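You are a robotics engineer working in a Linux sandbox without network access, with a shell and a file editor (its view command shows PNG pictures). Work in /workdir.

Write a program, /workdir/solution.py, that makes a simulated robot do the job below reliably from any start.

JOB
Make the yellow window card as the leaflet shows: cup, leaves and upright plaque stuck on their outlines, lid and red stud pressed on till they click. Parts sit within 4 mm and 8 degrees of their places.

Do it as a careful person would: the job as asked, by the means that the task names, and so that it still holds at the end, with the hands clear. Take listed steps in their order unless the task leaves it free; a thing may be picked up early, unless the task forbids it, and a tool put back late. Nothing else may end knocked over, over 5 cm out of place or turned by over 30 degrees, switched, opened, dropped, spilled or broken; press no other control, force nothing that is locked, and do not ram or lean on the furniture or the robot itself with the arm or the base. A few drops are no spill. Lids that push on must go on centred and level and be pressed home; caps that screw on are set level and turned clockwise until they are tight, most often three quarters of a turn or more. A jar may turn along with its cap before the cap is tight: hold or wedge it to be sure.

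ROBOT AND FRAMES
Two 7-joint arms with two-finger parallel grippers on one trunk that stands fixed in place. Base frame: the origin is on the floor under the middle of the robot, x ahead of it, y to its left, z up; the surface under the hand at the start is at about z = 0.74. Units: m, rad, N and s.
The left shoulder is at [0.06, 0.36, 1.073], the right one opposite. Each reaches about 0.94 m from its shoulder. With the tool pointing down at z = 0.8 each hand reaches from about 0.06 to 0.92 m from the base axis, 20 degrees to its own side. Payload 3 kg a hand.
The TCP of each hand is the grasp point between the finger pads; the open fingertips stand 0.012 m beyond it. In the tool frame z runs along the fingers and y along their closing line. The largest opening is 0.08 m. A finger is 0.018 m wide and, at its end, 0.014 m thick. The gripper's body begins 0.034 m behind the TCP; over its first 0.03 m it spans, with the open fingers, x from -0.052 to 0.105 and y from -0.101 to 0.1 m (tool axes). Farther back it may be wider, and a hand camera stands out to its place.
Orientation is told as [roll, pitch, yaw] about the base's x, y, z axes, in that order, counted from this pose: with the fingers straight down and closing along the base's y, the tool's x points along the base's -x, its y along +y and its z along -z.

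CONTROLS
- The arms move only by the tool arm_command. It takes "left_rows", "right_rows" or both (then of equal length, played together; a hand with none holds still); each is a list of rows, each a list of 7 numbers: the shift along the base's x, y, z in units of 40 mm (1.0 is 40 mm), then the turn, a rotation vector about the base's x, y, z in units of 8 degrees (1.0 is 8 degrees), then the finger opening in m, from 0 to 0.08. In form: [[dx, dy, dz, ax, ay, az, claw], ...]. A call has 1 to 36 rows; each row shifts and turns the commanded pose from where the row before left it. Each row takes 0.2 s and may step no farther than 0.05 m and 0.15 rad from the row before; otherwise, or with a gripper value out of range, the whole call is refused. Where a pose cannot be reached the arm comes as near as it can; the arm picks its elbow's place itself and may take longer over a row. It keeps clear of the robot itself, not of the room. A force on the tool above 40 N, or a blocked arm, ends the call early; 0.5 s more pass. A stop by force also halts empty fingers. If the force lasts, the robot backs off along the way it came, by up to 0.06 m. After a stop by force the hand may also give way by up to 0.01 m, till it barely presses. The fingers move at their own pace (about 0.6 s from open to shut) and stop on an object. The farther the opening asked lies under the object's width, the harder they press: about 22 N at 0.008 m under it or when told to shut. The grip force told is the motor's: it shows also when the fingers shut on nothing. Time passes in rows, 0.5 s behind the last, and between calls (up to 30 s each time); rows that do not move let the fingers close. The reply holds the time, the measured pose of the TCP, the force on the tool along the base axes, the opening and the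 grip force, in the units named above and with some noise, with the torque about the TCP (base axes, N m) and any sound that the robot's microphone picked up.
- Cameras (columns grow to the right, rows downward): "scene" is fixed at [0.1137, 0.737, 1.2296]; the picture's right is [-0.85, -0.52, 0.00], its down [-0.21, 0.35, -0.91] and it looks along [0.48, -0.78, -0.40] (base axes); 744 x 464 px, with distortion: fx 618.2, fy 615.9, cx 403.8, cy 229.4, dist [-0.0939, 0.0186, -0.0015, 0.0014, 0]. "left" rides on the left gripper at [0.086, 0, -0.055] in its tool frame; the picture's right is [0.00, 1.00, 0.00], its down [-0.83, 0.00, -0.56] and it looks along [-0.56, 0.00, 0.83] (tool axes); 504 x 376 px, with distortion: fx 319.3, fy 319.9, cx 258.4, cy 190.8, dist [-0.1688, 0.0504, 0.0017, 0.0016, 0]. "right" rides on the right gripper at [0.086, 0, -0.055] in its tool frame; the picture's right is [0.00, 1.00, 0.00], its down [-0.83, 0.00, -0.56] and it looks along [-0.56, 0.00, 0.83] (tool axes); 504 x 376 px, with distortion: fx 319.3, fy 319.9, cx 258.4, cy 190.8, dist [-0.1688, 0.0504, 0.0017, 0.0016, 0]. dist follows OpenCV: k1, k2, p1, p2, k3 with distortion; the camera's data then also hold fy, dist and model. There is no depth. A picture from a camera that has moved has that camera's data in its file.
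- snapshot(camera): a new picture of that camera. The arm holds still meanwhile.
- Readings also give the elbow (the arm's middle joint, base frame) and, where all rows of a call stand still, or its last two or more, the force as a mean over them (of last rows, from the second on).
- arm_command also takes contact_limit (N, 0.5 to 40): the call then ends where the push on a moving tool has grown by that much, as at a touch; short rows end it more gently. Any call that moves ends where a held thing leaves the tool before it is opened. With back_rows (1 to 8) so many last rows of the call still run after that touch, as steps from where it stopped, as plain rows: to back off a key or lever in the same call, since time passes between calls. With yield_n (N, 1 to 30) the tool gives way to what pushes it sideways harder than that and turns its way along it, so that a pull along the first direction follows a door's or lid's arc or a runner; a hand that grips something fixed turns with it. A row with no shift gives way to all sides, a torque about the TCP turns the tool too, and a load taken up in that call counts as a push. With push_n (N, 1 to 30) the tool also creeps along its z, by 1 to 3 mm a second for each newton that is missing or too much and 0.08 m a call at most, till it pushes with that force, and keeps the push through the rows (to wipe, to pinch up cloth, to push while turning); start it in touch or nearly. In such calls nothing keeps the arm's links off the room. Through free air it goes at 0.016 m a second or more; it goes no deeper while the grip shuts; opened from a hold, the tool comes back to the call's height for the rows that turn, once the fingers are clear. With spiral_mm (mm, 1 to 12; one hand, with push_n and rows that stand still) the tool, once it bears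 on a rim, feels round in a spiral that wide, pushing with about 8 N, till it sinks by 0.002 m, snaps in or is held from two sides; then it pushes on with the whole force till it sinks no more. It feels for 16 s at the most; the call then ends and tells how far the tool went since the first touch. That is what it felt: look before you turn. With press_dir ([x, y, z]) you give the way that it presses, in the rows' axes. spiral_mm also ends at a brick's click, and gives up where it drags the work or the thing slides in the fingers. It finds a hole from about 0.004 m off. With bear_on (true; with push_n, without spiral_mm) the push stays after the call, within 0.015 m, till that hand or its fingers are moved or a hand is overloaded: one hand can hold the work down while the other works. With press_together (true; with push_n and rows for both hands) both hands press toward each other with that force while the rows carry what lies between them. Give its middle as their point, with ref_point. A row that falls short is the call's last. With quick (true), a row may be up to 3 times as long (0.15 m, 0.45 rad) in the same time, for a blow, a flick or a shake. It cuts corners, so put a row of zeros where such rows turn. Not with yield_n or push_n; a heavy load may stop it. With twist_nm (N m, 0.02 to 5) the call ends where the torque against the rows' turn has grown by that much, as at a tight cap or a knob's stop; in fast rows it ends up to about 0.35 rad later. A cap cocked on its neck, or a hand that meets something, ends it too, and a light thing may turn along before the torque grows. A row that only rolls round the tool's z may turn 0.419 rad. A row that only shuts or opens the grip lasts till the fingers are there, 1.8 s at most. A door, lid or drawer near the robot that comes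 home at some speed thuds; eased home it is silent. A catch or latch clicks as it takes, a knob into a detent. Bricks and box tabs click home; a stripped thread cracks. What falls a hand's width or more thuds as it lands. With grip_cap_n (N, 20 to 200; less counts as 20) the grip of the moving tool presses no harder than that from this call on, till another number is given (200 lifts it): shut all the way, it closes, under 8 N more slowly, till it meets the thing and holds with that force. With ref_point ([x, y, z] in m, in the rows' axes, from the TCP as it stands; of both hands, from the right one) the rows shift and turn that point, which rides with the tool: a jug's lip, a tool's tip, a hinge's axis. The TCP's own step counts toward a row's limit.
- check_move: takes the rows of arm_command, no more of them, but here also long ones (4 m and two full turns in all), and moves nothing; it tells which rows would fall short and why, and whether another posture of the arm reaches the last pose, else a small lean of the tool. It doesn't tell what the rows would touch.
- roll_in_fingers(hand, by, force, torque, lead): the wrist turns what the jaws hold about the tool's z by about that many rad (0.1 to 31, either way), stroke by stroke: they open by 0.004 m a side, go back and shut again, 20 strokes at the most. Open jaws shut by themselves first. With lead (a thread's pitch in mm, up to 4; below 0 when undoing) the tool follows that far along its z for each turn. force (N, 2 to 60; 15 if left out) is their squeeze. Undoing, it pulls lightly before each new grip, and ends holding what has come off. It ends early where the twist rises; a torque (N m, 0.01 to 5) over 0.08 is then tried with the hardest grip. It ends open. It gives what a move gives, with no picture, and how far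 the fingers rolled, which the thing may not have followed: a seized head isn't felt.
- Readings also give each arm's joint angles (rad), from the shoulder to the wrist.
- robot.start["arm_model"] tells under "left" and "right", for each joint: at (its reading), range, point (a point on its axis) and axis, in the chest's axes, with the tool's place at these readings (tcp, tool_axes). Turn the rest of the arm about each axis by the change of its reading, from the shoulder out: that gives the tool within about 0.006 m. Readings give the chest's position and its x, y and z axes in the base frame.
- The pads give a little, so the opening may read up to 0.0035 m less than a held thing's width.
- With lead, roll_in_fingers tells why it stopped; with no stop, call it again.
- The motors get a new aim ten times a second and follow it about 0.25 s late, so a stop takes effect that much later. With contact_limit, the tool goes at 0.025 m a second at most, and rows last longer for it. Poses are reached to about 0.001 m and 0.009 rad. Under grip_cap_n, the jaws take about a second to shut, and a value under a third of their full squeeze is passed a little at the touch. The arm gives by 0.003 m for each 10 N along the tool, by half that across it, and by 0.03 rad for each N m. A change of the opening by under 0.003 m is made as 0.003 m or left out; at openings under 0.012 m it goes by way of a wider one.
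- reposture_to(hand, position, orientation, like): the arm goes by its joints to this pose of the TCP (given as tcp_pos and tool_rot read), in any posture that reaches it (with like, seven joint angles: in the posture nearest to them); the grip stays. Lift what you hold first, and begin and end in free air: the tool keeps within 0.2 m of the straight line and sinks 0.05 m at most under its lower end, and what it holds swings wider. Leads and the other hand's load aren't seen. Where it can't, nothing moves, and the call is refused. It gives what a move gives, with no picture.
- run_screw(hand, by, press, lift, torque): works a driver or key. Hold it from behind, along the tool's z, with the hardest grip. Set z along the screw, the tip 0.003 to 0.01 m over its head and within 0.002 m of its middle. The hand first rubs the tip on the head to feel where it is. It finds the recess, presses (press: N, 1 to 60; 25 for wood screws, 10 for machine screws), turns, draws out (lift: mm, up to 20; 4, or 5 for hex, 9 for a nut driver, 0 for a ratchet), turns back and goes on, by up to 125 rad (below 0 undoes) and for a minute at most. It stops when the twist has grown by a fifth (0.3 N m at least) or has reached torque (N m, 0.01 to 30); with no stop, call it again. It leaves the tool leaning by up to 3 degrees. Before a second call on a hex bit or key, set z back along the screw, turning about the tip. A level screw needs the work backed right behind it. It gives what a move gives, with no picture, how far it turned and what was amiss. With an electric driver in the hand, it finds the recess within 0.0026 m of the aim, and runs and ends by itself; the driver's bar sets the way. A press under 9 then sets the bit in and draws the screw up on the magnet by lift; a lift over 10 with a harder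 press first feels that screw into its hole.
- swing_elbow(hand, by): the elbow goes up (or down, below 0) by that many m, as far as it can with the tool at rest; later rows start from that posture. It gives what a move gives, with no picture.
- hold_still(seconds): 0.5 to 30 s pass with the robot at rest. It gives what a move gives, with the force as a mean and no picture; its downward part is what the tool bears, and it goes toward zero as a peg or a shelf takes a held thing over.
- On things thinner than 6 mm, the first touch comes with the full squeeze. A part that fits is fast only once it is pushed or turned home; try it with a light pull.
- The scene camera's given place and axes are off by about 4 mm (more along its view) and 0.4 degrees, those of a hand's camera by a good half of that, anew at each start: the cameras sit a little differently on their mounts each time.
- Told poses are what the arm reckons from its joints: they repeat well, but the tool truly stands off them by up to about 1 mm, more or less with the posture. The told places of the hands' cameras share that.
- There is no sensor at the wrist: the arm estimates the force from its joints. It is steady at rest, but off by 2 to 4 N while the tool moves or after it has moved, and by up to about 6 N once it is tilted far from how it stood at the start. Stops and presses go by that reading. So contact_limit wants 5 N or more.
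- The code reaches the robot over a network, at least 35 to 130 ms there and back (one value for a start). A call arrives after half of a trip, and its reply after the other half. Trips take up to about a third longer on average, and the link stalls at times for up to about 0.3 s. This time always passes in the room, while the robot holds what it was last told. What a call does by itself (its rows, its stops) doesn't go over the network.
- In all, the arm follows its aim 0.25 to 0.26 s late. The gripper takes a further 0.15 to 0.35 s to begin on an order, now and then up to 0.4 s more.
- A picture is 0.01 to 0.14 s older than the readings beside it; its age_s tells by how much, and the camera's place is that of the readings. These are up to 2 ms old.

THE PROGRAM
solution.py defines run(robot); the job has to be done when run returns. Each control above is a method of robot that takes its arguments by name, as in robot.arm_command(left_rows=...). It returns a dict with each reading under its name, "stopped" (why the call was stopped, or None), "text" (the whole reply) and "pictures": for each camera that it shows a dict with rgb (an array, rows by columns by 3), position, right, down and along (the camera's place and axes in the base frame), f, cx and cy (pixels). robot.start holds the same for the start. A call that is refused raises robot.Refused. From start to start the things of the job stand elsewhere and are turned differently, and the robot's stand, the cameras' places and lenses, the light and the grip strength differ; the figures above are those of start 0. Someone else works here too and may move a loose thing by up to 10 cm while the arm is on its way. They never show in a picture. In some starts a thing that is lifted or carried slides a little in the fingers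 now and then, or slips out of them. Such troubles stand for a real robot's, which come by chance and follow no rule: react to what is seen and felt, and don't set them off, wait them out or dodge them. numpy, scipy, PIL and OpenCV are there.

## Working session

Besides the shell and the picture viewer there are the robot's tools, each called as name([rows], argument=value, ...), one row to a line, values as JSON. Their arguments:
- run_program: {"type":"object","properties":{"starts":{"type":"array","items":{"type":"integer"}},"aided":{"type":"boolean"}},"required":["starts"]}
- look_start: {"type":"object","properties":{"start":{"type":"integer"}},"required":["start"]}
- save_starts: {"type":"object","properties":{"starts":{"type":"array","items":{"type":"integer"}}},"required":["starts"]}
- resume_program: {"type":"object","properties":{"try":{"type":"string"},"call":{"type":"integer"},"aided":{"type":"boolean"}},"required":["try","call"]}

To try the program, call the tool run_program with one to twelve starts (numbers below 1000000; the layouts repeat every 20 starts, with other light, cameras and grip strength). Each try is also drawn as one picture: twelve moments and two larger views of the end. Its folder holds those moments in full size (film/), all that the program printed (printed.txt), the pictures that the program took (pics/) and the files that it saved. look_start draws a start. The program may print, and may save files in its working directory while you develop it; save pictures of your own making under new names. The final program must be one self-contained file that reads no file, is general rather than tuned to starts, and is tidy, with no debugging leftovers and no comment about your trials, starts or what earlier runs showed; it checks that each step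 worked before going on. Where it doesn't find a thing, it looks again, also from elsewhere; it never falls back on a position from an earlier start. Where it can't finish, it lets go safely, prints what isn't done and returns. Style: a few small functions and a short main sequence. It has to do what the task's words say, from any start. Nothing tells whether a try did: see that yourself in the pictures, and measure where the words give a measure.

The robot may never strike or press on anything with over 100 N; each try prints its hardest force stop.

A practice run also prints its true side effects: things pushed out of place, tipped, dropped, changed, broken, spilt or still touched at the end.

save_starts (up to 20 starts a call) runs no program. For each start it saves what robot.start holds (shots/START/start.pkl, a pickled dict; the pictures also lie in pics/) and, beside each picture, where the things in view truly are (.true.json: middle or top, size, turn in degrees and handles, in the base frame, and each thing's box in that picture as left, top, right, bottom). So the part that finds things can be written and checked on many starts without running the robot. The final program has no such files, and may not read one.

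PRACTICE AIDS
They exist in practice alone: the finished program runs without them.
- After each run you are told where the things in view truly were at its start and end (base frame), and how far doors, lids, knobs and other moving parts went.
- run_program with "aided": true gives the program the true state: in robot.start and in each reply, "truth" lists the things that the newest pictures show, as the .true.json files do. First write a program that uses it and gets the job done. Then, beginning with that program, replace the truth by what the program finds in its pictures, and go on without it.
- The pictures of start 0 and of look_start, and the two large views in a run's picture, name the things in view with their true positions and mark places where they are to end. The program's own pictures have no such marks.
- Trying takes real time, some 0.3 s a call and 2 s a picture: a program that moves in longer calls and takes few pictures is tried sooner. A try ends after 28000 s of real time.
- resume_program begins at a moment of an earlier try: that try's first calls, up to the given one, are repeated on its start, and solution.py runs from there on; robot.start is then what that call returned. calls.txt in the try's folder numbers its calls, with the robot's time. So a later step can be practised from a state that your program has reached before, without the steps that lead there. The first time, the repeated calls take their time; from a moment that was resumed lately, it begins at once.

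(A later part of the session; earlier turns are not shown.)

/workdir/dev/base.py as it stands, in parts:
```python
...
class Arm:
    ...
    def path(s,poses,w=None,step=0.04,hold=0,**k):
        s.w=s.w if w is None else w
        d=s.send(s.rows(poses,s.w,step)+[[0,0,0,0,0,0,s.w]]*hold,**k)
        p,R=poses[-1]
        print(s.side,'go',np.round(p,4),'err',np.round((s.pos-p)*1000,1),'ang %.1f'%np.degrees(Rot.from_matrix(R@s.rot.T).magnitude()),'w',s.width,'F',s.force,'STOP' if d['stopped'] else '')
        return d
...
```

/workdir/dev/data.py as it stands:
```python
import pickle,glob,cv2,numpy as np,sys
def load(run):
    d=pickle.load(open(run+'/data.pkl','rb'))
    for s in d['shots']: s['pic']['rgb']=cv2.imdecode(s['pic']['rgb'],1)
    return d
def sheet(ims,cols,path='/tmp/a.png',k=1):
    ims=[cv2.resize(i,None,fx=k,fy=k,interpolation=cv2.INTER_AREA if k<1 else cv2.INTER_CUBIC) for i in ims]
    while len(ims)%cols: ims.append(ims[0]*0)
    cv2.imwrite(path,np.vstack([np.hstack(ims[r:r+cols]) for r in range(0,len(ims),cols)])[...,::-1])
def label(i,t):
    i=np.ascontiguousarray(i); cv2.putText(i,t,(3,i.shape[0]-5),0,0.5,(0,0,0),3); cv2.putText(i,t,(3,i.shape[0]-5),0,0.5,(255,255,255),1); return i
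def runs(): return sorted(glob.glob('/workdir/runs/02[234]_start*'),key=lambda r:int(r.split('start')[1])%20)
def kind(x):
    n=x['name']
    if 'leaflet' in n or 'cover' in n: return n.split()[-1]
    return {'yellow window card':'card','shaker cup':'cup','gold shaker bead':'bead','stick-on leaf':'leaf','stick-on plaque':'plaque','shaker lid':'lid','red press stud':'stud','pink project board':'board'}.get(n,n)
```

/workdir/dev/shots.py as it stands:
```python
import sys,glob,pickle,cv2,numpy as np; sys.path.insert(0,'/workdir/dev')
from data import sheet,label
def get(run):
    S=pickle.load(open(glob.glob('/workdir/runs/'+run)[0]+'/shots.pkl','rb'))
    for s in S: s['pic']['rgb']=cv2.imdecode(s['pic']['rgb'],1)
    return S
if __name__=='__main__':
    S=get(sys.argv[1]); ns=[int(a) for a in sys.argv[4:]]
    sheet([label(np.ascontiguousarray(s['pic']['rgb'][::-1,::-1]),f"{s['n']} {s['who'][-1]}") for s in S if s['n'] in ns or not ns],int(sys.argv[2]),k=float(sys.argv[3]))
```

```bash
cd /workdir; python - <<'E'
import sys; sys.path.insert(0,'dev')
from shots import get
S=get('026*')
for s in S:
    if s['n'] in (30,102,113,115,122,133,142,153):
        print(s['n'],s['who'], s['pose'][:3,3].round(4))
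        for x in s['truth']:
            if any(k in x['name'] for k in('cup','lid','card','bead')) and 'yaw' in x: print('   ',x['name'],x['centre'],x['yaw'],x['tilt'])
            elif s['n']==30: print(x)
E
python dev/shots.py '026*' 2 1.6 102 113 115 122
```

```text
30 ['stick_cup', 'inspect'] [ 0.6495 -0.0853  0.8501]
    yellow window card [0.621, -0.085, 0.754] -90.0 0
    shaker cup [0.651, -0.086, 0.76] -61.0 0
    gold shaker bead [0.506, -0.082, 0.754] -30.0 0
    gold shaker bead [0.529, 0.123, 0.754] -92.0 0
    gold shaker bead [0.472, 0.286, 0.754] 14.0 0
{'name': 'stick-on leaf', 'centre': [0.68, -0.235, 0.761], 'size': [0.027, 0.013, 0.005], 'yaw': -90.0, 'tilt': 0, 'foot_top_z': [0.758, 0.763]}
{'name': 'stick-on leaf', 'centre': [0.68, -0.305, 0.761], 'size': [0.027, 0.013, 0.005], 'yaw': -90.0, 'tilt': 0, 'foot_top_z': [0.758, 0.763]}
{'name': 'stick-on plaque', 'centre': [0.6, -0.27, 0.761], 'size': [0.056, 0.016, 0.005], 'yaw': -90.0, 'tilt': 0, 'foot_top_z': [0.758, 0.763]}
    shaker lid [0.67, 0.319, 0.755] 59.0 0
{'name': 'red press stud', 'centre': [0.453, -0.159, 0.755], 'size': [0.017, 0.017, 0.01], 'yaw': 50.0, 'tilt': 0, 'foot_top_z': [0.75, 0.76]}
{'name': 'pink project board', 'centre': [0.59, -0.035, 0.749], 'size': [0.8, 0.32, 0.018], 'yaw': -90.0, 'tilt': 0, 'foot_top_z': [0.74, 0.758]}
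{'name': 'yellow window card cover', 'centre': [0.612, 0.014, 0.76], 'handles': [[0.62, 0.055, 0.768]], 'moves': 'turns', 'axis': [1.0, 0.0, 0.0], 'pivot': [0.621, -0.035, 0.751], 'now': 11.0, 'shut_open': [180.0, 0.0]}
    window card leaflet [0.905, -0.137, 0.873] -79.0 0
102 ['fill_cup', 'inspect'] [ 0.64   -0.0797  0.8502]
    yellow window card [0.621, -0.085, 0.754] -90.0 0
    shaker cup [0.651, -0.086, 0.76] -61.0 0
    gold shaker bead [0.641, -0.079, 0.759] -31.0 0
    gold shaker bead [0.647, -0.097, 0.759] -86.0 0
    gold shaker bead [0.659, -0.08, 0.759] 24.0 0
    shaker lid [0.67, 0.319, 0.755] 59.0 0
    window card leaflet [0.905, -0.137, 0.873] -79.0 0
113 ['close_cup', 'bring'] [ 0.6511 -0.0854  0.8496]
    yellow window card [0.621, -0.085, 0.754] -90.0 0
    shaker cup [0.651, -0.086, 0.76] -61.0 0
    gold shaker bead [0.641, -0.079, 0.759] -31.0 0
    gold shaker bead [0.647, -0.097, 0.759] -86.0 0
    gold shaker bead [0.659, -0.08, 0.759] 24.0 0
    shaker lid [0.652, -0.085, 0.839] 59.0 1
    window card leaflet [0.905, -0.137, 0.873] -79.0 0
115 ['close_cup', 'bring'] [ 0.6515 -0.0856  0.7906]
    yellow window card [0.621, -0.085, 0.754] -90.0 0
    shaker cup [0.651, -0.086, 0.76] -61.0 0
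    gold shaker bead [0.641, -0.079, 0.759] -31.0 0
    gold shaker bead [0.647, -0.097, 0.759] -86.0 0
    gold shaker bead [0.659, -0.08, 0.759] 24.0 0
    shaker lid [0.652, -0.086, 0.78] 59.0 1
    window card leaflet [0.905, -0.137, 0.873] -79.0 0
122 ['close_cup', 'inspect'] [ 0.6507 -0.0852  0.8503]
    yellow window card [0.622, -0.085, 0.754] -90.0 0
    shaker cup [0.652, -0.082, 0.759] -61.0 0
    gold shaker bead [0.641, -0.075, 0.759] -31.0 0
    gold shaker bead [0.648, -0.092, 0.759] -86.0 0
    gold shaker bead [0.66, -0.076, 0.759] 25.0 0
    shaker lid [0.652, -0.082, 0.765] 59.0 0
    window card leaflet [0.905, -0.137, 0.873] -79.0 0
133 ['close_cup', 'bring'] [ 0.6519 -0.0848  0.8507]
    yellow window card [0.622, -0.085, 0.754] -90.0 0
    shaker cup [0.65, -0.085, 0.835] -61.0 0
    gold shaker bead [0.64, -0.077, 0.834] -32.0 0
    gold shaker bead [0.646, -0.094, 0.834] -87.0 0
    gold shaker bead [0.658, -0.079, 0.834] 24.0 0
    shaker lid [0.65, -0.085, 0.841] 59.0 0
    window card leaflet [0.905, -0.137, 0.873] -79.0 0
142 ['close_cup', 'inspect'] [ 0.6532 -0.0854  0.8494]
    yellow window card [0.622, -0.085, 0.754] -90.0 0
    shaker cup [0.652, -0.085, 0.759] -61.0 0
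    gold shaker bead [0.642, -0.078, 0.759] -32.0 0
    gold shaker bead [0.648, -0.095, 0.759] -87.0 0
    gold shaker bead [0.66, -0.079, 0.759] 24.0 0
    shaker lid [0.652, -0.085, 0.765] 58.0 0
    window card leaflet [0.905, -0.137, 0.873] -79.0 0
```

```bash
cd /workdir; cat dev/base.py; sed -n 108,124p runs/026*/calls.txt | cut -c1-300; ls dev; cat dev/e1.py | head -60
```

```text
import numpy as np, cv2, pickle
from scipy.spatial.transform import Rotation as Rot
np.set_printoptions(precision=4,suppress=True,linewidth=200)
R0=np.diag([-1.,1.,-1.])
rad=np.radians
def rpy(r=0,p=0,y=0): return Rot.from_euler('xyz',[r,p,y]).as_matrix()@R0
class Arm:
    def __init__(s,robot,side):
        s.r=robot; s.side=side; s.upd(robot.start); s.w=s.width if robot.start[side+'_gripper_force']<5 else 0.0
    def upd(s,d):
        s.d=d; s.pos=np.array(d[s.side+'_tcp_pos']); s.rot=rpy(*d[s.side+'_tool_rot']); s.width=d[s.side+'_width']; s.force=np.array(d[s.side+'_wrist_force'])
    def rows(s,poses,w,step=0.04,astep=0.13):
        out=[]; p0,Q=s.pos,s.rot
        for p,R in poses:
            dp=np.array(p)-p0; rv=Rot.from_matrix(R@Q.T).as_rotvec()
            n=max(1,int(np.ceil(max(np.linalg.norm(dp)/step,np.linalg.norm(rv)/astep))))
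            out+=[[*(dp/n/0.04),*(rv/n/np.radians(8)),w] for _ in range(n)]; p0,Q=np.array(p),R
        return out
    def send(s,rows,**k):
        for i in range(0,len(rows),36):
            d=s.r.arm_command(**{s.side+'_rows':[[float(x) for x in r] for r in rows[i:i+36]]},**k)
            s.upd(d); extra(d)
            if d['stopped']: break
        return d
    def path(s,poses,w=None,step=0.04,hold=0,**k):
        s.w=s.w if w is None else w
        d=s.send(s.rows(poses,s.w,step)+[[0,0,0,0,0,0,s.w]]*hold,**k)
        p,R=poses[-1]
        print(s.side,'go',np.round(p,4),'err',np.round((s.pos-p)*1000,1),'ang %.1f'%np.degrees(Rot.from_matrix(R@s.rot.T).magnitude()),'w',s.width,'F',s.force,'STOP' if d['stopped'] else '')
        return d
    def go(s,p=None,R=None,w=None,**k):
        return s.path([(s.pos if p is None else np.array(p,float),s.rot if R is None else R)],w,**k)
    def still(s,n,w=None,**k):
        s.w=s.w if w is None else w
        d=s.send([[0,0,0,0,0,0,s.w]]*n,**k); print(s.side,'still',k,s.pos,'w',s.width,'F',s.force,'grip',d[s.side+'_gripper_force']); return d
    def up(s,h,**k): return s.go(s.pos+[0,0,h],**k)
    def snap(s):
        d=s.r.snapshot(camera=s.side); s.truth=d.get('truth'); return d['pictures'][s.side]
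CAM=np.array([0.086,0,-0.055]); ALONG=np.array([-0.5615,0,0.8275])
def view(target,R,dist): return np.array(target)-R@(ALONG*dist+CAM)
def extra(d):
    keep=[l for l in d['text'].split('\n') if not any(l.startswith(k) for k in ('t:','left_','right_','chest','left joints','right joints','stops so far','stopped in row'))]
    if keep: print('   >>',' | '.join(keep))
def truth(robot,names=None,cam='scene'):
    t=robot.snapshot(camera=cam)['truth']
    for x in t:
        if names and 'leaflet' not in x['name'] and any(n in x['name'] for n in names):
            print('     T',x['name'][-10:],*[f'{k}={v}' for k,v in x.items() if k in('centre','yaw','tilt','now','foot_top_z','pivot')])
    return t
108 149.0 s arm_command
109 150.6 s arm_command
110 152.6 s arm_command
111 154.0 s arm_command
112 157.6 s arm_command
113 157.6 s snapshot
114 159.0 s arm_command
115 159.1 s snapshot
116 160.1 s arm_command
117 161.9 s arm_command
118 164.5 s arm_command
119 165.8 s arm_command
120 167.3 s arm_command
121 168.7 s arm_command
122 168.7 s snapshot
123 173.4 s arm_command
124 177.6 s arm_command
base.py
collect.py
colours.py
core0.py
data.py
debug.py
e1.py
e10.py
e11.py
e12.py
e13.py
e2.py
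e3.py
e4.py
e5.py
e6.py
e7.py
e8.py
e9.py
layouts.py
mk.sh
models0.py
mont.py
p1.py
p2.py
p3.py
see0.py
shots.py
vis.py
def run(robot):
    L=Arm(robot,'left'); Rr=Arm(robot,'right')
    print([k for k in dir(robot) if not k.startswith('_')])
    yaw=np.radians(11)
    c=np.array([0.905,-0.137,0.873]); u=np.array([-np.sin(yaw),np.cos(yaw),0]); f=np.array([np.cos(yaw),np.sin(yaw),0])
    up=f*0.5+np.array([0,0,0.866])
    R=rpy(0,np.radians(-22),yaw)
    d=Rr.go(view(c,R,0.36),R); print(d['text']); print(d.keys(), d['pictures'].keys()); Rr.snap()
    for a,b in [(0.1,0.06),(0,0.06),(-0.1,0.06),(-0.1,-0.0),(0.0,-0.0),(0.1,-0.0),(0.09,-0.06),(-0.09,-0.06)]:
        Rr.go(view(c+u*a+up*b,R,0.2),R); Rr.snap()
    Rr.go([0.6,-0.27,0.95],rpy())
    Rr.go(view([0.64,-0.27,0.76],rpy(),0.17),rpy()); Rr.snap()
    Rr.go(view([0.62,-0.085,0.76],rpy(),0.19),rpy()); Rr.snap()
    Rr.go([0.5,-0.3,0.95],rpy())
    L.go(view([0.6,0.134,0.76],rpy(),0.16),rpy()); L.snap()
    L.go(view([0.67,0.319,0.76],rpy(),0.16),rpy()); L.snap()
```

View /tmp/a.png

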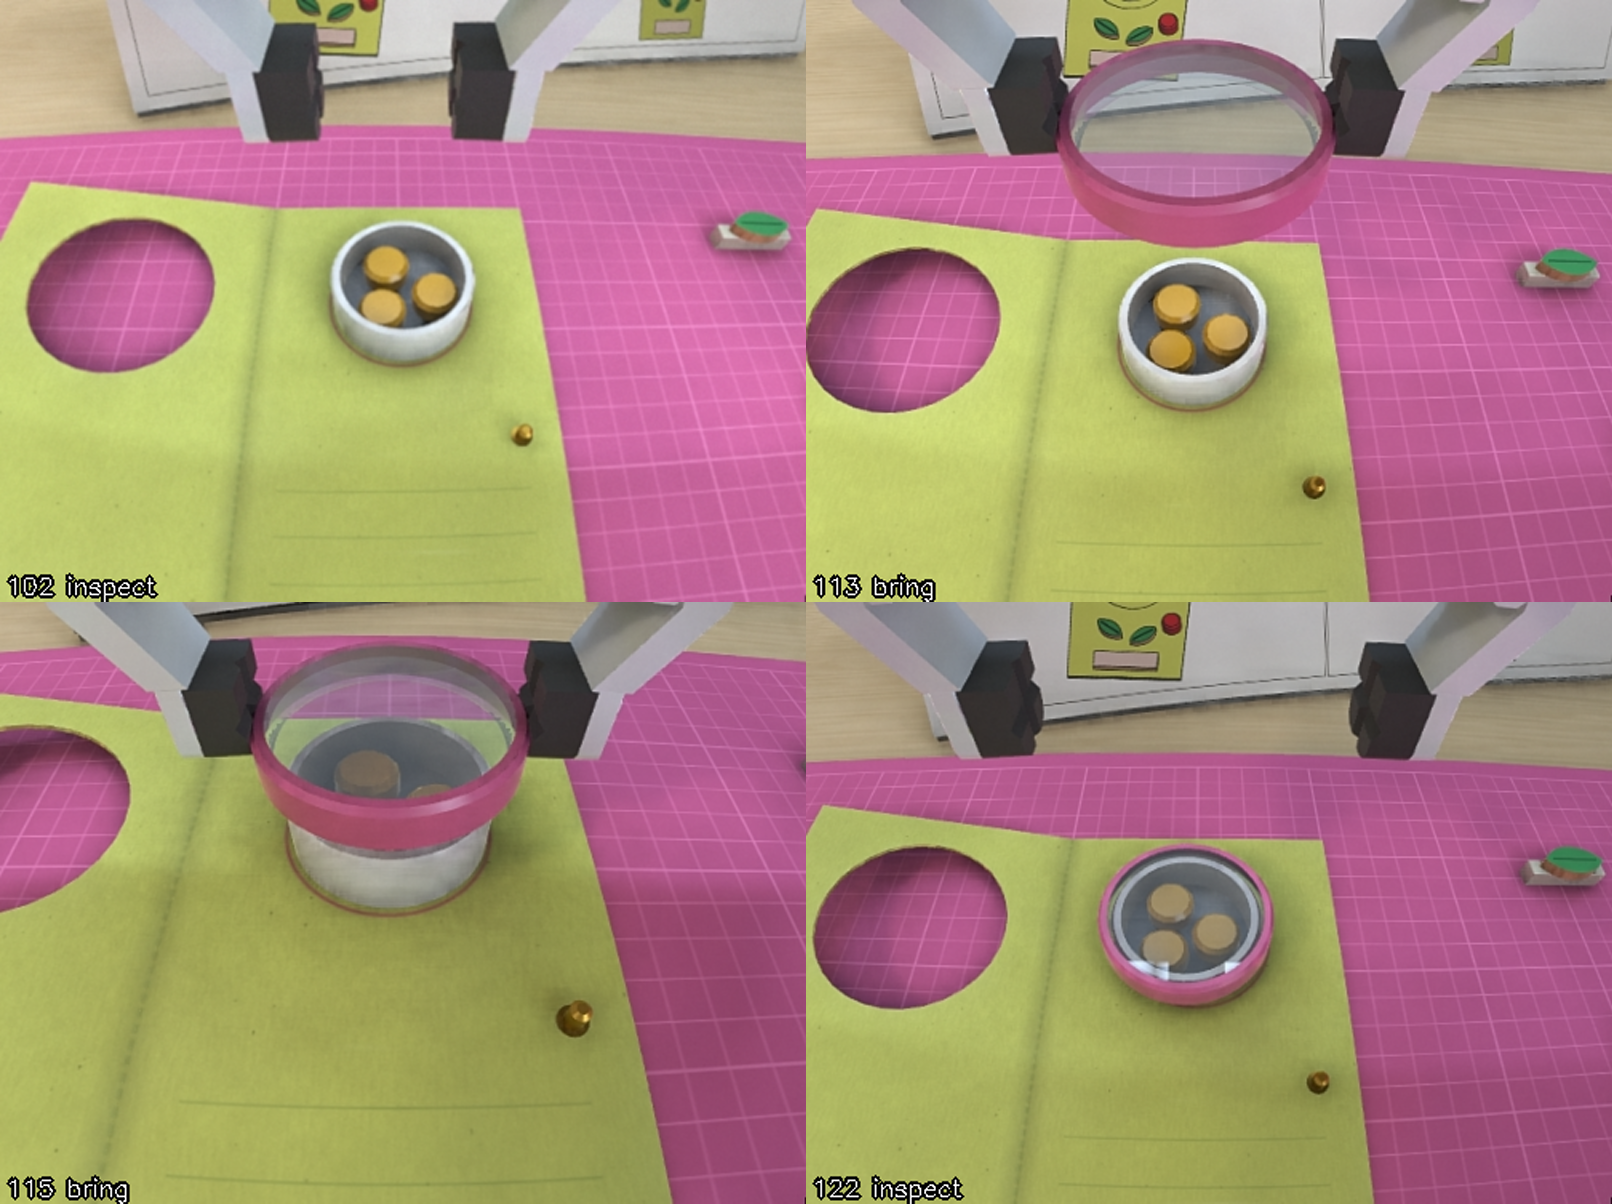

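```bash
cd /workdir; cp solution.py /tmp/devbuild.py; cat > dev/e14.py <<'E'
def T(d,tag):
    print(tag,'tcp',d.get('left_tcp_pos'),'F',d.get('left_wrist_force'),d.get('heard'),[(x['name'][-3:],x['centre'],x['tilt']) for x in d.get('truth') or [] if x['name'] in('yellow window card','shaker cup','shaker lid')])
def run(robot):
    L=Arm(robot,'left'); L.w=0
    def cmd(tag,rows,**k):
        d=robot.arm_command(left_rows=rows,**k); T(d,tag); T(robot.snapshot(camera='left'),'   snap')
    T(robot.start,'start')
    dz=lambda mm,n,w=0:[[0,0,mm/40,0,0,0,w]]*n
    cmd('touch',dz(-2.4,6)+dz(0,1),contact_limit=6)
    cmd('press',dz(-1.9,11)+dz(0,1),contact_limit=25)
    cmd('open',dz(0,2,.0666),grip_cap_n=200)
    cmd('lift',dz(13,3,.0666))
E
cat dev/base.py dev/e14.py > solution.py
```

```text
(no output)
```

resume_program(try="026_start200", call=116, aided=true)

```text
start 200: the program ran to its end; ended at 167 s after 8 calls; force stops 0; side effects: none; picture: runs/027_start200/film.png
truly, at the start (base frame, m): yellow window card middle [0.62, -0.085, 0.754], turned -90.0 degrees; shaker cup middle [0.584, 0.134, 0.758], turned -61.0 degrees; gold shaker bead middle [0.506, -0.082, 0.754], turned -30.0 degrees; gold shaker bead middle [0.529, 0.123, 0.754], turned -92.0 degrees; gold shaker bead middle [0.472, 0.286, 0.754], turned 14.0 degrees; stick-on leaf middle [0.68, -0.235, 0.761], turned -90.0 degrees; stick-on leaf middle [0.68, -0.305, 0.761], turned -90.0 degrees; stick-on plaque middle [0.6, -0.27, 0.761], turned -90.0 degrees; shaker lid middle [0.67, 0.319, 0.755], turned 59.0 degrees; red press stud middle [0.453, -0.159, 0.755], turned 50.0 degrees; yellow window card cover middle [0.611, 0.014, 0.76], turned to 11.0 degrees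 (shut 180.0, open 0.0); pink project board middle [0.59, -0.035, 0.749], turned -90.0 degrees
truly, at the end (base frame, m): yellow window card middle [0.622, -0.086, 0.754], turned -90.0 degrees; shaker cup middle [0.652, -0.083, 0.759], turned -61.0 degrees; gold shaker bead middle [0.642, -0.076, 0.759], turned -31.0 degrees; gold shaker bead middle [0.648, -0.094, 0.759], turned -86.0 degrees; gold shaker bead middle [0.66, -0.078, 0.759], turned 24.0 degrees; stick-on leaf middle [0.68, -0.235, 0.761], turned -90.0 degrees; stick-on leaf middle [0.68, -0.305, 0.761], turned -90.0 degrees; stick-on plaque middle [0.6, -0.27, 0.761], turned -90.0 degrees; shaker lid middle [0.652, -0.083, 0.765], turned 59.0 degrees; red press stud middle [0.453, -0.159, 0.755], turned 50.0 degrees; pink project board middle [0.59, -0.035, 0.749], turned -90.0 degrees; yellow window card cover middle [0.613, 0.013, 0.762], turned to 12.6 degrees (shut 180.0, open 0.0); window card leaflet middle [0.905, -0.137, 0.873], turned -79.0 degrees
truly, parts that move: yellow window card cover turns from 180 (shut) to 0 (open) degrees: 11 at the start, 11 to 12.6 on the way, 12.6 at the end
start tcp [0.6506, -0.0859, 0.7864] F [-1.1, -0.9, 0.8] None [('ard', [0.621, -0.085, 0.754], 0), ('cup', [0.651, -0.086, 0.76], 0), ('lid', [0.651, -0.086, 0.776], 0)]
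touch tcp [0.6513, -0.0862, 0.7765] F [-0.2, 0.3, 1.9] None [('ard', [0.621, -0.085, 0.754], 0), ('cup', [0.651, -0.086, 0.759], 0), ('lid', [0.652, -0.086, 0.766], 0)]
   snap tcp None F None None [('ard', [0.621, -0.085, 0.754], 0), ('cup', [0.651, -0.086, 0.759], 0), ('lid', [0.652, -0.086, 0.766], 0)]
press tcp [0.6523, -0.0867, 0.7751] F [-0.4, -0.3, 3.5] snap [('ard', [0.622, -0.086, 0.754], 0), ('cup', [0.652, -0.087, 0.759], 0), ('lid', [0.652, -0.087, 0.765], 0)]
   snap tcp None F None None [('ard', [0.622, -0.086, 0.754], 0), ('cup', [0.652, -0.087, 0.759], 0), ('lid', [0.652, -0.087, 0.765], 0)]
open tcp [0.6507, -0.0863, 0.7746] F [-0.7, -0.5, 2.0] None [('ard', [0.622, -0.086, 0.754], 0), ('cup', [0.652, -0.083, 0.759], 0), ('lid', [0.652, -0.083, 0.765], 0)]
   snap tcp None F None None [('ard', [0.622, -0.086, 0.754], 0), ('cup', [0.652, -0.083, 0.759], 0), ('lid', [0.652, -0.083, 0.765], 0)]
lift tcp [0.651, -0.0859, 0.8134] F [-0.3, -2.4, -0.3] None [('ard', [0.622, -0.086, 0.754], 0), ('cup', [0.652, -0.083, 0.759], 0), ('lid', [0.652, -0.083, 0.765], 0)]
   snap tcp None F None None [('ard', [0.622, -0.086, 0.754], 0), ('cup', [0.652, -0.083, 0.759], 0), ('lid', [0.652, -0.083, 0.765], 0)]
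```

```bash
cd /workdir; cat > dev/e14.py <<'E'
def T(d,tag):
    print(tag,'tcp',d.get('left_tcp_pos'),'F',d.get('left_wrist_force'),d.get('heard'),[(x['name'][-3:],x['centre'],x['tilt']) for x in d.get('truth') or [] if x['name'] in('yellow window card','shaker cup')])
def run(robot):
    L=Arm(robot,'left'); L.w=0
    def cmd(tag,rows,**k):
        d=robot.arm_command(left_rows=rows,**k); T(d,tag)
    dz=lambda mm,n,w=0:[[0,0,mm/40,0,0,0,w]]*n
    cmd('touch',dz(-2.4,6)+dz(0,1),contact_limit=6)
    cmd('press',dz(-1.9,11)+dz(0,1),contact_limit=25)
    cmd('lift held',dz(4,3)+dz(0,1))
    cmd('down',dz(-2,9),contact_limit=6)
    cmd('push12',dz(0,8),push_n=12,press_dir=[0,0,-1])
    cmd('lift held',dz(5,4)+dz(0,1))
    cmd('down',dz(-2,12),contact_limit=6)
    cmd('push12',dz(0,8),push_n=12,press_dir=[0,0,-1])
    cmd('open',dz(0,2,.0666),grip_cap_n=200)
    cmd('lift',dz(13,1,.0666))
E
cat dev/base.py dev/e14.py > solution.py
```

```text
(no output)
```

resume_program(try="026_start200", call=116, aided=true)

```text
start 200: the program ran to its end; ended at 179 s after 10 calls; force stops 0; side effects: none; picture: runs/028_start200/film.png
truly, at the start (base frame, m): yellow window card middle [0.62, -0.085, 0.754], turned -90.0 degrees; shaker cup middle [0.584, 0.134, 0.758], turned -61.0 degrees; gold shaker bead middle [0.506, -0.082, 0.754], turned -30.0 degrees; gold shaker bead middle [0.529, 0.123, 0.754], turned -92.0 degrees; gold shaker bead middle [0.472, 0.286, 0.754], turned 14.0 degrees; stick-on leaf middle [0.68, -0.235, 0.761], turned -90.0 degrees; stick-on leaf middle [0.68, -0.305, 0.761], turned -90.0 degrees; stick-on plaque middle [0.6, -0.27, 0.761], turned -90.0 degrees; shaker lid middle [0.67, 0.319, 0.755], turned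 59.0 degrees; red press stud middle [0.453, -0.159, 0.755], turned 50.0 degrees; yellow window card cover middle [0.611, 0.014, 0.76], turned to 11.0 degrees (shut 180.0, open 0.0); pink project board middle [0.59, -0.035, 0.749], turned -90.0 degrees
truly, at the end (base frame, m): yellow window card middle [0.622, -0.082, 0.754], turned -90.0 degrees; shaker cup middle [0.652, -0.082, 0.759], turned -61.0 degrees; gold shaker bead middle [0.642, -0.076, 0.759], turned -31.0 degrees; gold shaker bead middle [0.648, -0.093, 0.759], turned -86.0 degrees; gold shaker bead middle [0.66, -0.076, 0.759], turned 25.0 degrees; stick-on leaf middle [0.68, -0.235, 0.761], turned -90.0 degrees; stick-on leaf middle [0.68, -0.305, 0.761], turned -90.0 degrees; stick-on plaque middle [0.6, -0.27, 0.761], turned -90.0 degrees; shaker lid middle [0.652, -0.082, 0.765], turned 59.0 degrees; red press stud middle [0.453, -0.159, 0.755], turned 50.0 degrees; pink project board middle [0.59, -0.035, 0.749], turned -90.0 degrees; yellow window card cover middle [0.614, 0.017, 0.761], turned to 12.3 degrees (shut 180.0, open 0.0); window card leaflet middle [0.905, -0.137, 0.873], turned -79.0 degrees
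truly, parts that move: yellow window card cover turns from 180 (shut) to 0 (open) degrees: 11 at the start, 11 to 12.8 on the way, 12.3 at the end
touch tcp [0.6513, -0.0862, 0.7765] F [-0.2, 0.3, 1.9] None [('ard', [0.621, -0.085, 0.754], 0), ('cup', [0.651, -0.086, 0.759], 0)]
press tcp [0.6523, -0.0862, 0.7751] F [0.1, -1.2, 1.8] snap [('ard', [0.622, -0.086, 0.754], 0), ('cup', [0.652, -0.086, 0.759], 1)]
lift held tcp [0.651, -0.0866, 0.7865] F [-0.3, 1.7, 0.6] None [('ard', [0.622, -0.086, 0.754], 0), ('cup', [0.651, -0.087, 0.771], 1)]
down tcp [0.6516, -0.0867, 0.7752] F [-0.2, -1.7, 3.0] None [('ard', [0.622, -0.086, 0.754], 0), ('cup', [0.652, -0.087, 0.759], 1)]
push12 tcp [0.6522, -0.0871, 0.7748] F [-1.5, -2.0, 11.8] None [('ard', [0.622, -0.086, 0.754], 0), ('cup', [0.652, -0.087, 0.759], 0)]
lift held tcp [0.6515, -0.0861, 0.7879] F [0.6, 0.8, -0.5] None [('ard', [0.622, -0.085, 0.767], 0), ('cup', [0.652, -0.086, 0.772], 0)]
down tcp [0.6516, -0.086, 0.775] F [0.9, -1.3, 0.7] None [('ard', [0.622, -0.085, 0.754], 0), ('cup', [0.652, -0.086, 0.759], 0)]
push12 tcp [0.652, -0.0864, 0.7748] F [0.9, 0.4, 12.0] None [('ard', [0.622, -0.086, 0.754], 0), ('cup', [0.652, -0.086, 0.759], 0)]
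open tcp [0.6519, -0.0864, 0.7749] F [1.2, -1.6, -0.2] None [('ard', [0.622, -0.082, 0.754], 0), ('cup', [0.652, -0.082, 0.759], 0)]
lift tcp [0.652, -0.086, 0.7807] F [-0.1, -2.3, 0.2] None [('ard', [0.622, -0.082, 0.754], 0), ('cup', [0.652, -0.082, 0.759], 0)]
```

```bash
cd /workdir; cat > dev/e14.py <<'E'
def T(d,tag):
    print(tag,'tcp',d.get('left_tcp_pos'),'F',d.get('left_wrist_force'),d.get('left_width'),d.get('heard'),[(x['name'][-3:],x['centre'],x['tilt']) for x in d.get('truth') or [] if x['name'] in('yellow window card','shaker cup')])
def run(robot):
    L=Arm(robot,'left'); L.w=0
    def cmd(tag,rows,**k):
        d=robot.arm_command(left_rows=rows,**k); T(d,tag)
    dz=lambda mm,n,w=0:[[0,0,mm/40,0,0,0,w]]*n
    dy=lambda mm,n,w=0:[[0,mm/40,0,0,0,0,w]]*n
    T(robot.start,'start')
    cmd('lift held',dz(5,4)+dz(0,1))
    cmd('down',dz(-2,12),contact_limit=6)
    cmd('push12',dz(0,8),push_n=12,press_dir=[0,0,-1])
    cmd('open',dz(0,2,.0592),grip_cap_n=200)
    cmd('up',dz(2,3,.0592))
    cmd('nudge',dy(2,6,.0592))
    cmd('back',dy(-3,4,.0592))
    cmd('push12',dz(0,1,.0592))
E
cat dev/base.py dev/e14.py > solution.py
```

```text
(no output)
```

resume_program(try="026_start200", call=26, aided=true)

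```text
start 200: the program ran to its end; ended at 55 s after 8 calls; force stops 0; side effects: none; picture: runs/029_start200/film.png
truly, at the start (base frame, m): yellow window card middle [0.62, -0.085, 0.754], turned -90.0 degrees; shaker cup middle [0.584, 0.134, 0.758], turned -61.0 degrees; gold shaker bead middle [0.506, -0.082, 0.754], turned -30.0 degrees; gold shaker bead middle [0.529, 0.123, 0.754], turned -92.0 degrees; gold shaker bead middle [0.472, 0.286, 0.754], turned 14.0 degrees; stick-on leaf middle [0.68, -0.235, 0.761], turned -90.0 degrees; stick-on leaf middle [0.68, -0.305, 0.761], turned -90.0 degrees; stick-on plaque middle [0.6, -0.27, 0.761], turned -90.0 degrees; shaker lid middle [0.67, 0.319, 0.755], turned 59.0 degrees; red press stud middle [0.453, -0.159, 0.755], turned 50.0 degrees; yellow window card cover middle [0.611, 0.014, 0.76], turned to 11.0 degrees (shut 180.0, open 0.0); pink project board middle [0.59, -0.035, 0.749], turned -90.0 degrees
truly, at the end (base frame, m): yellow window card middle [0.62, -0.084, 0.754], turned -90.0 degrees; shaker cup middle [0.651, -0.079, 0.759], turned -60.0 degrees; gold shaker bead middle [0.506, -0.082, 0.754], turned -30.0 degrees; gold shaker bead middle [0.529, 0.123, 0.754], turned -92.0 degrees; gold shaker bead middle [0.472, 0.286, 0.754], turned 14.0 degrees; stick-on leaf middle [0.68, -0.235, 0.761], turned -90.0 degrees; stick-on leaf middle [0.68, -0.305, 0.761], turned -90.0 degrees; stick-on plaque middle [0.6, -0.27, 0.761], turned -90.0 degrees; shaker lid middle [0.67, 0.319, 0.755], turned 59.0 degrees; red press stud middle [0.453, -0.159, 0.755], turned 50.0 degrees; pink project board middle [0.59, -0.035, 0.749], turned -90.0 degrees; yellow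 window card cover middle [0.611, 0.015, 0.76], turned to 11.0 degrees (shut 180.0, open 0.0); window card leaflet middle [0.905, -0.137, 0.873], turned -79.0 degrees
truly, parts that move: yellow window card cover turns from 180 (shut) to 0 (open) degrees: 11 at the start, 11 to 11 on the way, 11 at the end
start tcp [0.6505, -0.0856, 0.7675] F [-3.0, 0.0, 12.6] 0.0474 None [('ard', [0.621, -0.085, 0.754], 0), ('cup', [0.651, -0.086, 0.759], 0)]
lift held tcp [0.6498, -0.0851, 0.7816] F [-0.1, -0.1, 3.2] 0.0474 None [('ard', [0.62, -0.085, 0.768], 0), ('cup', [0.651, -0.085, 0.774], 0)]
down tcp [0.6503, -0.0854, 0.7673] F [-0.2, -0.8, 1.9] 0.0474 None [('ard', [0.62, -0.085, 0.754], 0), ('cup', [0.651, -0.085, 0.759], 0)]
push12 tcp [0.6508, -0.0857, 0.7672] F [1.1, -0.3, 7.0] 0.0474 None [('ard', [0.62, -0.085, 0.754], 0), ('cup', [0.652, -0.086, 0.759], 0)]
open tcp [0.6507, -0.0855, 0.767] F [-0.8, 0.2, 1.4] 0.0592 None [('ard', [0.62, -0.084, 0.754], 0), ('cup', [0.652, -0.085, 0.759], 0)]
up tcp [0.6496, -0.0848, 0.7661] F [-0.5, 0.3, 1.2] 0.0592 None [('ard', [0.62, -0.084, 0.754], 0), ('cup', [0.651, -0.085, 0.759], 0)]
nudge tcp [0.65, -0.0732, 0.7667] F [-1.7, -1.9, -0.1] 0.0592 None [('ard', [0.62, -0.084, 0.754], 0), ('cup', [0.651, -0.079, 0.759], 0)]
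back tcp [0.6498, -0.0846, 0.7662] F [-0.8, 1.0, -0.2] 0.0592 None [('ard', [0.62, -0.084, 0.754], 0), ('cup', [0.651, -0.079, 0.759], 0)]
push12 tcp [0.65, -0.0846, 0.7666] F [-0.8, 0.8, -0.1] 0.0592 None [('ard', [0.62, -0.084, 0.754], 0), ('cup', [0.651, -0.079, 0.759], 0)]
```

```bash
cd /workdir; cat > dev/e14.py <<'E'
def T(d,tag):
    c={x['name'][-3:]:np.array(x['centre'])*1000 for x in d.get('truth') or [] if x['name'] in('yellow window card','shaker cup')}
    print(tag,'tcp',np.round(np.array(d.get('left_tcp_pos'))*1000,1),'F',d.get('left_wrist_force'),d.get('heard') or '','card',c['ard'],'cup-card',c['cup']-c['ard'])
def run(robot):
    L=Arm(robot,'left'); L.w=0
    def cmd(tag,rows,**k):
        d=robot.arm_command(left_rows=rows,**k); tag and T(d,tag); return d
    dz=lambda mm,n,w=0:[[0,0,mm/40,0,0,0,w]]*n
    dy=lambda mm,n,w=0:[[0,mm/40,0,0,0,0,w]]*n
    T(robot.start,'start')
    cmd('open',dz(0,2,.0592),grip_cap_n=200)
    cmd('up',dz(2,4,.0592))
    cmd('nudge',dy(2,5,.0592))
    cmd('nudge back',dy(-2,10,.0592))
    cmd('centre',dy(2,3,.0592))
    cmd('grip',dz(0,2),grip_cap_n=20)
    cmd('lift held',dz(5,3)+dz(0,1))
    cmd('down',dz(-2,12),contact_limit=6)
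    cmd('lift held',dz(5,3)+dz(0,1))
    cmd('down',dz(-2,12),contact_limit=6)
    cmd('push12',dz(0,8),push_n=12,press_dir=[0,0,-1])
    cmd('lift held',dz(5,4)+dz(0,1))
    cmd('down',dz(-2,12),contact_limit=6)
    cmd('down',dz(-1,12),contact_limit=15)
    cmd('lift held',dz(5,4)+dz(0,1))
E
cat dev/base.py dev/e14.py > solution.py
```

```text
(no output)
```

resume_program(try="026_start200", call=26, aided=true)

```text
start 200: the program ran to its end; ended at 70 s after 15 calls; force stops 0; side effects: wcard cup is still touched; picture: runs/030_start200/film.png
truly, at the start (base frame, m): yellow window card middle [0.62, -0.085, 0.754], turned -90.0 degrees; shaker cup middle [0.584, 0.134, 0.758], turned -61.0 degrees; gold shaker bead middle [0.506, -0.082, 0.754], turned -30.0 degrees; gold shaker bead middle [0.529, 0.123, 0.754], turned -92.0 degrees; gold shaker bead middle [0.472, 0.286, 0.754], turned 14.0 degrees; stick-on leaf middle [0.68, -0.235, 0.761], turned -90.0 degrees; stick-on leaf middle [0.68, -0.305, 0.761], turned -90.0 degrees; stick-on plaque middle [0.6, -0.27, 0.761], turned -90.0 degrees; shaker lid middle [0.67, 0.319, 0.755], turned 59.0 degrees; red press stud middle [0.453, -0.159, 0.755], turned 50.0 degrees; yellow window card cover middle [0.611, 0.014, 0.76], turned to 11.0 degrees (shut 180.0, open 0.0); pink project board middle [0.59, -0.035, 0.749], turned -90.0 degrees
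truly, at the end (base frame, m): yellow window card middle [0.62, -0.088, 0.774], turned -90.0 degrees; shaker cup middle [0.65, -0.088, 0.78], turned -61.0 degrees; gold shaker bead middle [0.506, -0.082, 0.754], turned -30.0 degrees; gold shaker bead middle [0.529, 0.123, 0.754], turned -92.0 degrees; gold shaker bead middle [0.472, 0.286, 0.754], turned 14.0 degrees; stick-on leaf middle [0.68, -0.235, 0.761], turned -90.0 degrees; stick-on leaf middle [0.68, -0.305, 0.761], turned -90.0 degrees; stick-on plaque middle [0.6, -0.27, 0.761], turned -90.0 degrees; shaker lid middle [0.67, 0.319, 0.755], turned 59.0 degrees; red press stud middle [0.453, -0.159, 0.755], turned 50.0 degrees; pink project board middle [0.59, -0.035, 0.749], turned -90.0 degrees; yellow window card cover middle [0.612, 0.011, 0.78], turned to 11.0 degrees (shut 180.0, open 0.0); window card leaflet middle [0.905, -0.137, 0.873], turned -79.0 degrees
truly, parts that move: yellow window card cover turns from 180 (shut) to 0 (open) degrees: 11 at the start, 11 to 11 on the way, 11 at the end
start tcp [650.5 -85.6 767.5] F [-3.0, 0.0, 12.6]  card [621. -85. 754.] cup-card [30. -1.  5.]
open tcp [650.3 -85.5 767.4] F [-0.2, -0.5, 2.2]  card [621. -85. 754.] cup-card [30. -1.  6.]
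up tcp [649.6 -84.5 769.8] F [0.8, -0.9, 0.3]  card [621. -85. 754.] cup-card [30. -1.  6.]
nudge tcp [650.3 -74.7 769.3] F [-0.1, -2.8, 0.2]  card [621. -81. 754.] cup-card [30.  1.  6.]
nudge back tcp [649.6 -95.2 769.8] F [0.5, 0.2, 1.8]  card [620. -89. 754.] cup-card [31. -1.  5.]
centre tcp [649.6 -89.4 770. ] F [-0.3, -2.4, 1.1]  card [620. -89. 754.] cup-card [31. -1.  6.]
grip tcp [649.6 -89.2 770. ] F [-0.4, -2.4, 1.0]  card [620. -89. 754.] cup-card [31.  0.  5.]
lift held tcp [649.4 -88.8 784.4] F [-1.0, -2.2, 0.5]  card [620. -88. 768.] cup-card [31. -1.  6.]
down tcp [649.9 -89.  769.8] F [0.8, -1.5, 0.4]  card [621. -88. 754.] cup-card [30. -1.  5.]
lift held tcp [650.1 -89.1 784.4] F [-1.1, -2.1, -1.3]  card [621. -89. 768.] cup-card [30.  0.  6.]
down tcp [650.5 -89.  769.9] F [-0.3, -1.9, -0.5]  card [621. -89. 754.] cup-card [31.  0.  5.]
push12 tcp [650.6 -89.1 769.4] F [-3.6, 1.1, 11.9]  card [621. -89. 754.] cup-card [31.  0.  5.]
lift held tcp [649.8 -89.  781.9] F [0.5, -1.0, -0.3]  card [621. -89. 754.] cup-card [30.  0. 18.]
down tcp [649.9 -89.1 769.5] F [0.5, -1.7, 2.3]  card [621. -89. 754.] cup-card [30.  0.  5.]
down tcp [650.4 -89.4 767.5] F [0.8, -0.2, 0.5]  card [621. -89. 754.] cup-card [30.  0.  6.]
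lift held tcp [649.8 -88.4 787.8] F [0.3, -1.9, 0.1]  card [620. -88. 774.] cup-card [30.  0.  6.]
```

```bash
cd /workdir; cat > dev/e14.py <<'E'
def C(d): return {x['name'][-3:]:np.array(x['centre'])*1000 for x in d.get('truth') or [] if x['name'] in('yellow window card','shaker cup')}
def run(robot):
    def cmd(rows,**k): return robot.arm_command(left_rows=rows,**k)
    dz=lambda mm,n,w=0:[[0,0,mm/40,0,0,0,w]]*n
    def test(d):
        d=cmd(dz(4,5)+dz(0,1)); c=C(d); ok=int(c['ard'][2]>757)
        off=c['cup']-c['ard']-[30,0,0] if not ok else np.zeros(3)
        z=d['left_tcp_pos'][2]*1000
        d=cmd([[-off[0]/40,-off[1]/40,(779-z)/40,0,0,0,0]]+dz(0,1))
        return ok
    rng=np.random.default_rng(0)
    procs=[('c',5),('c',8),('c',12),('c',18),('c',25),('p',4),('p',6),('p',9),('p',12),('p',18)]
    state=test(None); res={p:[] for p in procs}; f=open('log.txt','w')
    for i in range(8):
        for j in rng.permutation(len(procs)):
            k,F=procs[j]
            if k=='c': d=cmd(dz(-1.5,14),contact_limit=F)
            else:
                d=cmd(dz(-1,4)+dz(0,1)); d=cmd(dz(0,10),push_n=F,press_dir=[0,0,-1])
            new=test(d); res[procs[j]].append(f'{state}{new}'); print(k,F,state,new,d['left_wrist_force'],d['left_tcp_pos'],C(d),file=f,flush=True); state=new
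    for p in procs: print(p,*res[p])
E
cat dev/base.py dev/e14.py > solution.py
```

```text
(no output)
```

resume_program(try="026_start200", call=118, aided=true)

```text
start 200: the program ran to its end; ended at 645 s after 282 calls; force stops 0; side effects: wcard lid is still touched; picture: runs/031_start200/film.png
truly, at the start (base frame, m): yellow window card middle [0.62, -0.085, 0.754], turned -90.0 degrees; shaker cup middle [0.584, 0.134, 0.758], turned -61.0 degrees; gold shaker bead middle [0.506, -0.082, 0.754], turned -30.0 degrees; gold shaker bead middle [0.529, 0.123, 0.754], turned -92.0 degrees; gold shaker bead middle [0.472, 0.286, 0.754], turned 14.0 degrees; stick-on leaf middle [0.68, -0.235, 0.761], turned -90.0 degrees; stick-on leaf middle [0.68, -0.305, 0.761], turned -90.0 degrees; stick-on plaque middle [0.6, -0.27, 0.761], turned -90.0 degrees; shaker lid middle [0.67, 0.319, 0.755], turned 59.0 degrees; red press stud middle [0.453, -0.159, 0.755], turned 50.0 degrees; yellow window card cover middle [0.611, 0.014, 0.76], turned to 11.0 degrees (shut 180.0, open 0.0); pink project board middle [0.59, -0.035, 0.749], turned -90.0 degrees
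truly, at the end (base frame, m): yellow window card middle [0.628, -0.09, 0.754], turned -86.0 degrees; shaker cup middle [0.658, -0.091, 0.763], turned -60.0 degrees; gold shaker bead middle [0.648, -0.083, 0.763], turned -31.0 degrees; gold shaker bead middle [0.655, -0.101, 0.763], turned -85.0 degrees; gold shaker bead middle [0.666, -0.085, 0.762], turned 25.0 degrees; stick-on leaf middle [0.68, -0.235, 0.761], turned -90.0 degrees; stick-on leaf middle [0.68, -0.305, 0.761], turned -90.0 degrees; stick-on plaque middle [0.6, -0.27, 0.761], turned -90.0 degrees; shaker lid middle [0.658, -0.09, 0.769], turned 58.0 degrees; red press stud middle [0.453, -0.159, 0.755], turned 50.0 degrees; pink project board middle [0.59, -0.035, 0.749], turned -90.0 degrees; yellow window card cover middle [0.613, 0.008, 0.762], turned to 12.7 degrees (shut 180.0, open 0.0); window card leaflet middle [0.905, -0.137, 0.873], turned -79.0 degrees
truly, parts that move: yellow window card cover turns from 180 (shut) to 0 (open) degrees: 11 at the start, 11 to 13.8 on the way, 12.7 at the end
('c', 5) 10 00 00 00 10 10 00 00
('c', 8) 00 00 00 10 10 00 10 00
('c', 12) 10 00 00 01 01 00 00 00
('c', 18) 00 01 10 11 00 00 01 00
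('c', 25) 01 00 11 00 01 00 11 00
('p', 4) 00 10 01 00 00 00 10 00
('p', 6) 11 10 00 00 00 00 00 00
('p', 9) 00 01 01 00 11 01 01 00
('p', 12) 00 00 00 01 11 00 00 00
('p', 18) 01 00 10 00 10 11 00 00
```

```bash
cd /workdir; cat > dev/e15.py <<'E'
def C(d): return {x['name'][-3:]:np.array(x['centre'])*1000 for x in d.get('truth') or [] if x['name'] in('yellow window card','shaker cup')}
def run(robot):
    S={'d':robot.start}
    def cmd(rows,**k): S['d']=robot.arm_command(left_rows=rows,**k); return S['d']
    def go(ps,w,step=20,**k):
        rows=[]; p0=np.array(S['d']['left_tcp_pos'])*1000
        for p in ps:
            dp=np.array(p,float)-p0; n=int(np.linalg.norm(dp)/step)+1; rows+=[[*map(float,dp/n/40),0,0,0,w]]*n; p0=np.array(p,float)
        return cmd(rows+[[0,0,0,0,0,0,w]],**k)
    dz=lambda mm,n,w=0:[[0,0,mm/40,0,0,0,w]]*n
    def cup(z): c=C(S['d'])['cup']; return np.array([c[0]-1,c[1],z])
    def test():
        c0=C(S['d']); way=-1 if (c0['cup']-c0['ard'])[1]>0 or ((c0['cup']-c0['ard'])[1]==0 and c0['ard'][1]>-85) else 1
        go([cup(800)],.07); go([cup(775)],.07,8); c0=C(S['d'])
        p=cup(775); go([p+[0,way*6,0]],.07,4); go([p+[0,way*13,0]],.07,1.5); c1=C(S['d'])
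        go([p+[0,way*6,0],p+[0,way*6,25]],.07,8)
        return int(abs((c1['ard']-c0['ard'])[1])>=2), (c1['cup']-c0['cup'])[1]
    def brk():
        go([cup(775)],.07,8); cmd(dz(0,2)); cmd([[0,0,0,.4,0,0,0]]+dz(0,1)+[[0,0,0,-.4,0,0,0]]+dz(0,1)); cmd(dz(0,2,.07))
    cmd(dz(0,2,.07))
    rng=np.random.default_rng(0)
    procs=[('c',5),('c',10),('c',20),('p',4),('p',7),('p',11),('p',18)]
    res={p:[] for p in procs}; f=open('log.txt','w'); state=test()[0]
    for i in range(6):
        for j in rng.permutation(len(procs)):
            k,F=procs[j]
            if state and i%2==0: brk(); state=test()[0]
            go([cup(795)],0); go([cup(786)],0,5)
            if k=='c': d=cmd(dz(-1.5,10),contact_limit=F)
            else:
                d=cmd(dz(-1,3)+dz(0,1)); d=cmd(dz(0,10),push_n=F,press_dir=[0,0,-1])
            cmd(dz(5,4))
            new,mv=test(); res[procs[j]].append(f'{state}{new}'); print(k,F,state,new,mv,d['left_wrist_force'],d['left_tcp_pos'],C(d),file=f,flush=True); state=new
    for p in procs: print(p,*res[p])
E
cat dev/base.py dev/e15.py > solution.py
```

```text
(no output)
```

resume_program(try="026_start200", call=118, aided=true)

```text
start 200: the program ran to its end; ended at 1056 s after 588 calls; force stops 0; side effects: none; picture: runs/032_start200/film.png
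truly, at the start (base frame, m): yellow window card middle [0.62, -0.085, 0.754], turned -90.0 degrees; shaker cup middle [0.584, 0.134, 0.758], turned -61.0 degrees; gold shaker bead middle [0.506, -0.082, 0.754], turned -30.0 degrees; gold shaker bead middle [0.529, 0.123, 0.754], turned -92.0 degrees; gold shaker bead middle [0.472, 0.286, 0.754], turned 14.0 degrees; stick-on leaf middle [0.68, -0.235, 0.761], turned -90.0 degrees; stick-on leaf middle [0.68, -0.305, 0.761], turned -90.0 degrees; stick-on plaque middle [0.6, -0.27, 0.761], turned -90.0 degrees; shaker lid middle [0.67, 0.319, 0.755], turned 59.0 degrees; red press stud middle [0.453, -0.159, 0.755], turned 50.0 degrees; yellow window card cover middle [0.611, 0.014, 0.76], turned to 11.0 degrees (shut 180.0, open 0.0); pink project board middle [0.59, -0.035, 0.749], turned -90.0 degrees
truly, at the end (base frame, m): yellow window card middle [0.631, 0.015, 0.754], turned -89.0 degrees; shaker cup middle [0.655, 0.014, 0.759], turned -63.0 degrees; gold shaker bead middle [0.645, 0.02, 0.759], turned -32.0 degrees; gold shaker bead middle [0.651, 0.004, 0.759], turned -89.0 degrees; gold shaker bead middle [0.66, 0.017, 0.759], turned 23.0 degrees; stick-on leaf middle [0.68, -0.235, 0.761], turned -90.0 degrees; stick-on leaf middle [0.68, -0.305, 0.761], turned -90.0 degrees; stick-on plaque middle [0.6, -0.27, 0.761], turned -90.0 degrees; shaker lid middle [0.655, 0.014, 0.765], turned 57.0 degrees; red press stud middle [0.453, -0.159, 0.755], turned 50.0 degrees; pink project board middle [0.59, -0.035, 0.749], turned -90.0 degrees; yellow window card cover middle [0.62, 0.113, 0.761], turned to 11.8 degrees (shut 180.0, open 0.0); window card leaflet middle [0.905, -0.137, 0.873], turned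 -79.0 degrees
truly, parts that move: yellow window card cover turns from 180 (shut) to 0 (open) degrees: 11 at the start, 11 to 12.6 on the way, 11.8 at the end
('c', 5) 01 11 11 11 01 11
('c', 10) 01 11 01 11 01 11
('c', 20) 01 11 01 11 01 11
('p', 4) 11 11 01 11 01 11
('p', 7) 01 11 01 11 01 11
('p', 11) 01 11 01 11 01 11
('p', 18) 01 11 01 11 01 11
```

```bash
cd /workdir
cat > dev/e16.py <<'E'
def C(d): return {x['name'][-3:]:np.array(x['centre'])*1000 for x in d.get('truth') or [] if x['name'] in('yellow window card','shaker cup')}
def run(robot):
    S={'d':robot.start}
    def cmd(rows,**k): S['d']=robot.arm_command(left_rows=rows,**k); return S['d']
    def go(ps,w,step=20,**k):
        rows=[]; p0=np.array(S['d']['left_tcp_pos'])*1000
        for p in ps:
            dp=np.array(p,float)-p0; n=int(np.linalg.norm(dp)/step)+1; rows+=[[*map(float,dp/n/40),0,0,0,w]]*n; p0=np.array(p,float)
        return cmd(rows+[[0,0,0,0,0,0,w]],**k)
    dz=lambda mm,n,w=0:[[0,0,mm/40,0,0,0,w]]*n
    def cup(z): c=C(S['d'])['cup']; return np.array([c[0]-1,c[1],z])
    res={}
    for i in range(5):
        for how in ('direct','two','up-direct','cap-direct','cap-two'):
            if i or how!='direct':
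                go([cup(790),cup(775)],.07,8); cmd(dz(0,2),grip_cap_n=20 if 'cap' in how else 200); cmd(dz(1,3)+dz(0,1)); cmd(dz(-2,10),contact_limit=25)
            if 'up' in how: cmd(dz(1,1)+dz(0,1))
            c0=C(S['d']); w=S['d']['left_width']; out=[]
            for extra in ((.003,.012) if 'two' in how else (.012,)):
                cmd(dz(0,2,w+extra)); out.append(int((C(S['d'])['cup']-c0['cup'])[1]))
            res.setdefault(how,[]).append((w,*out))
            cmd(dz(5,3,.07))
    for k,v in res.items(): print(k,*v)
E
cat dev/base.py dev/e16.py > solution.py
```

```text
(no output)
```

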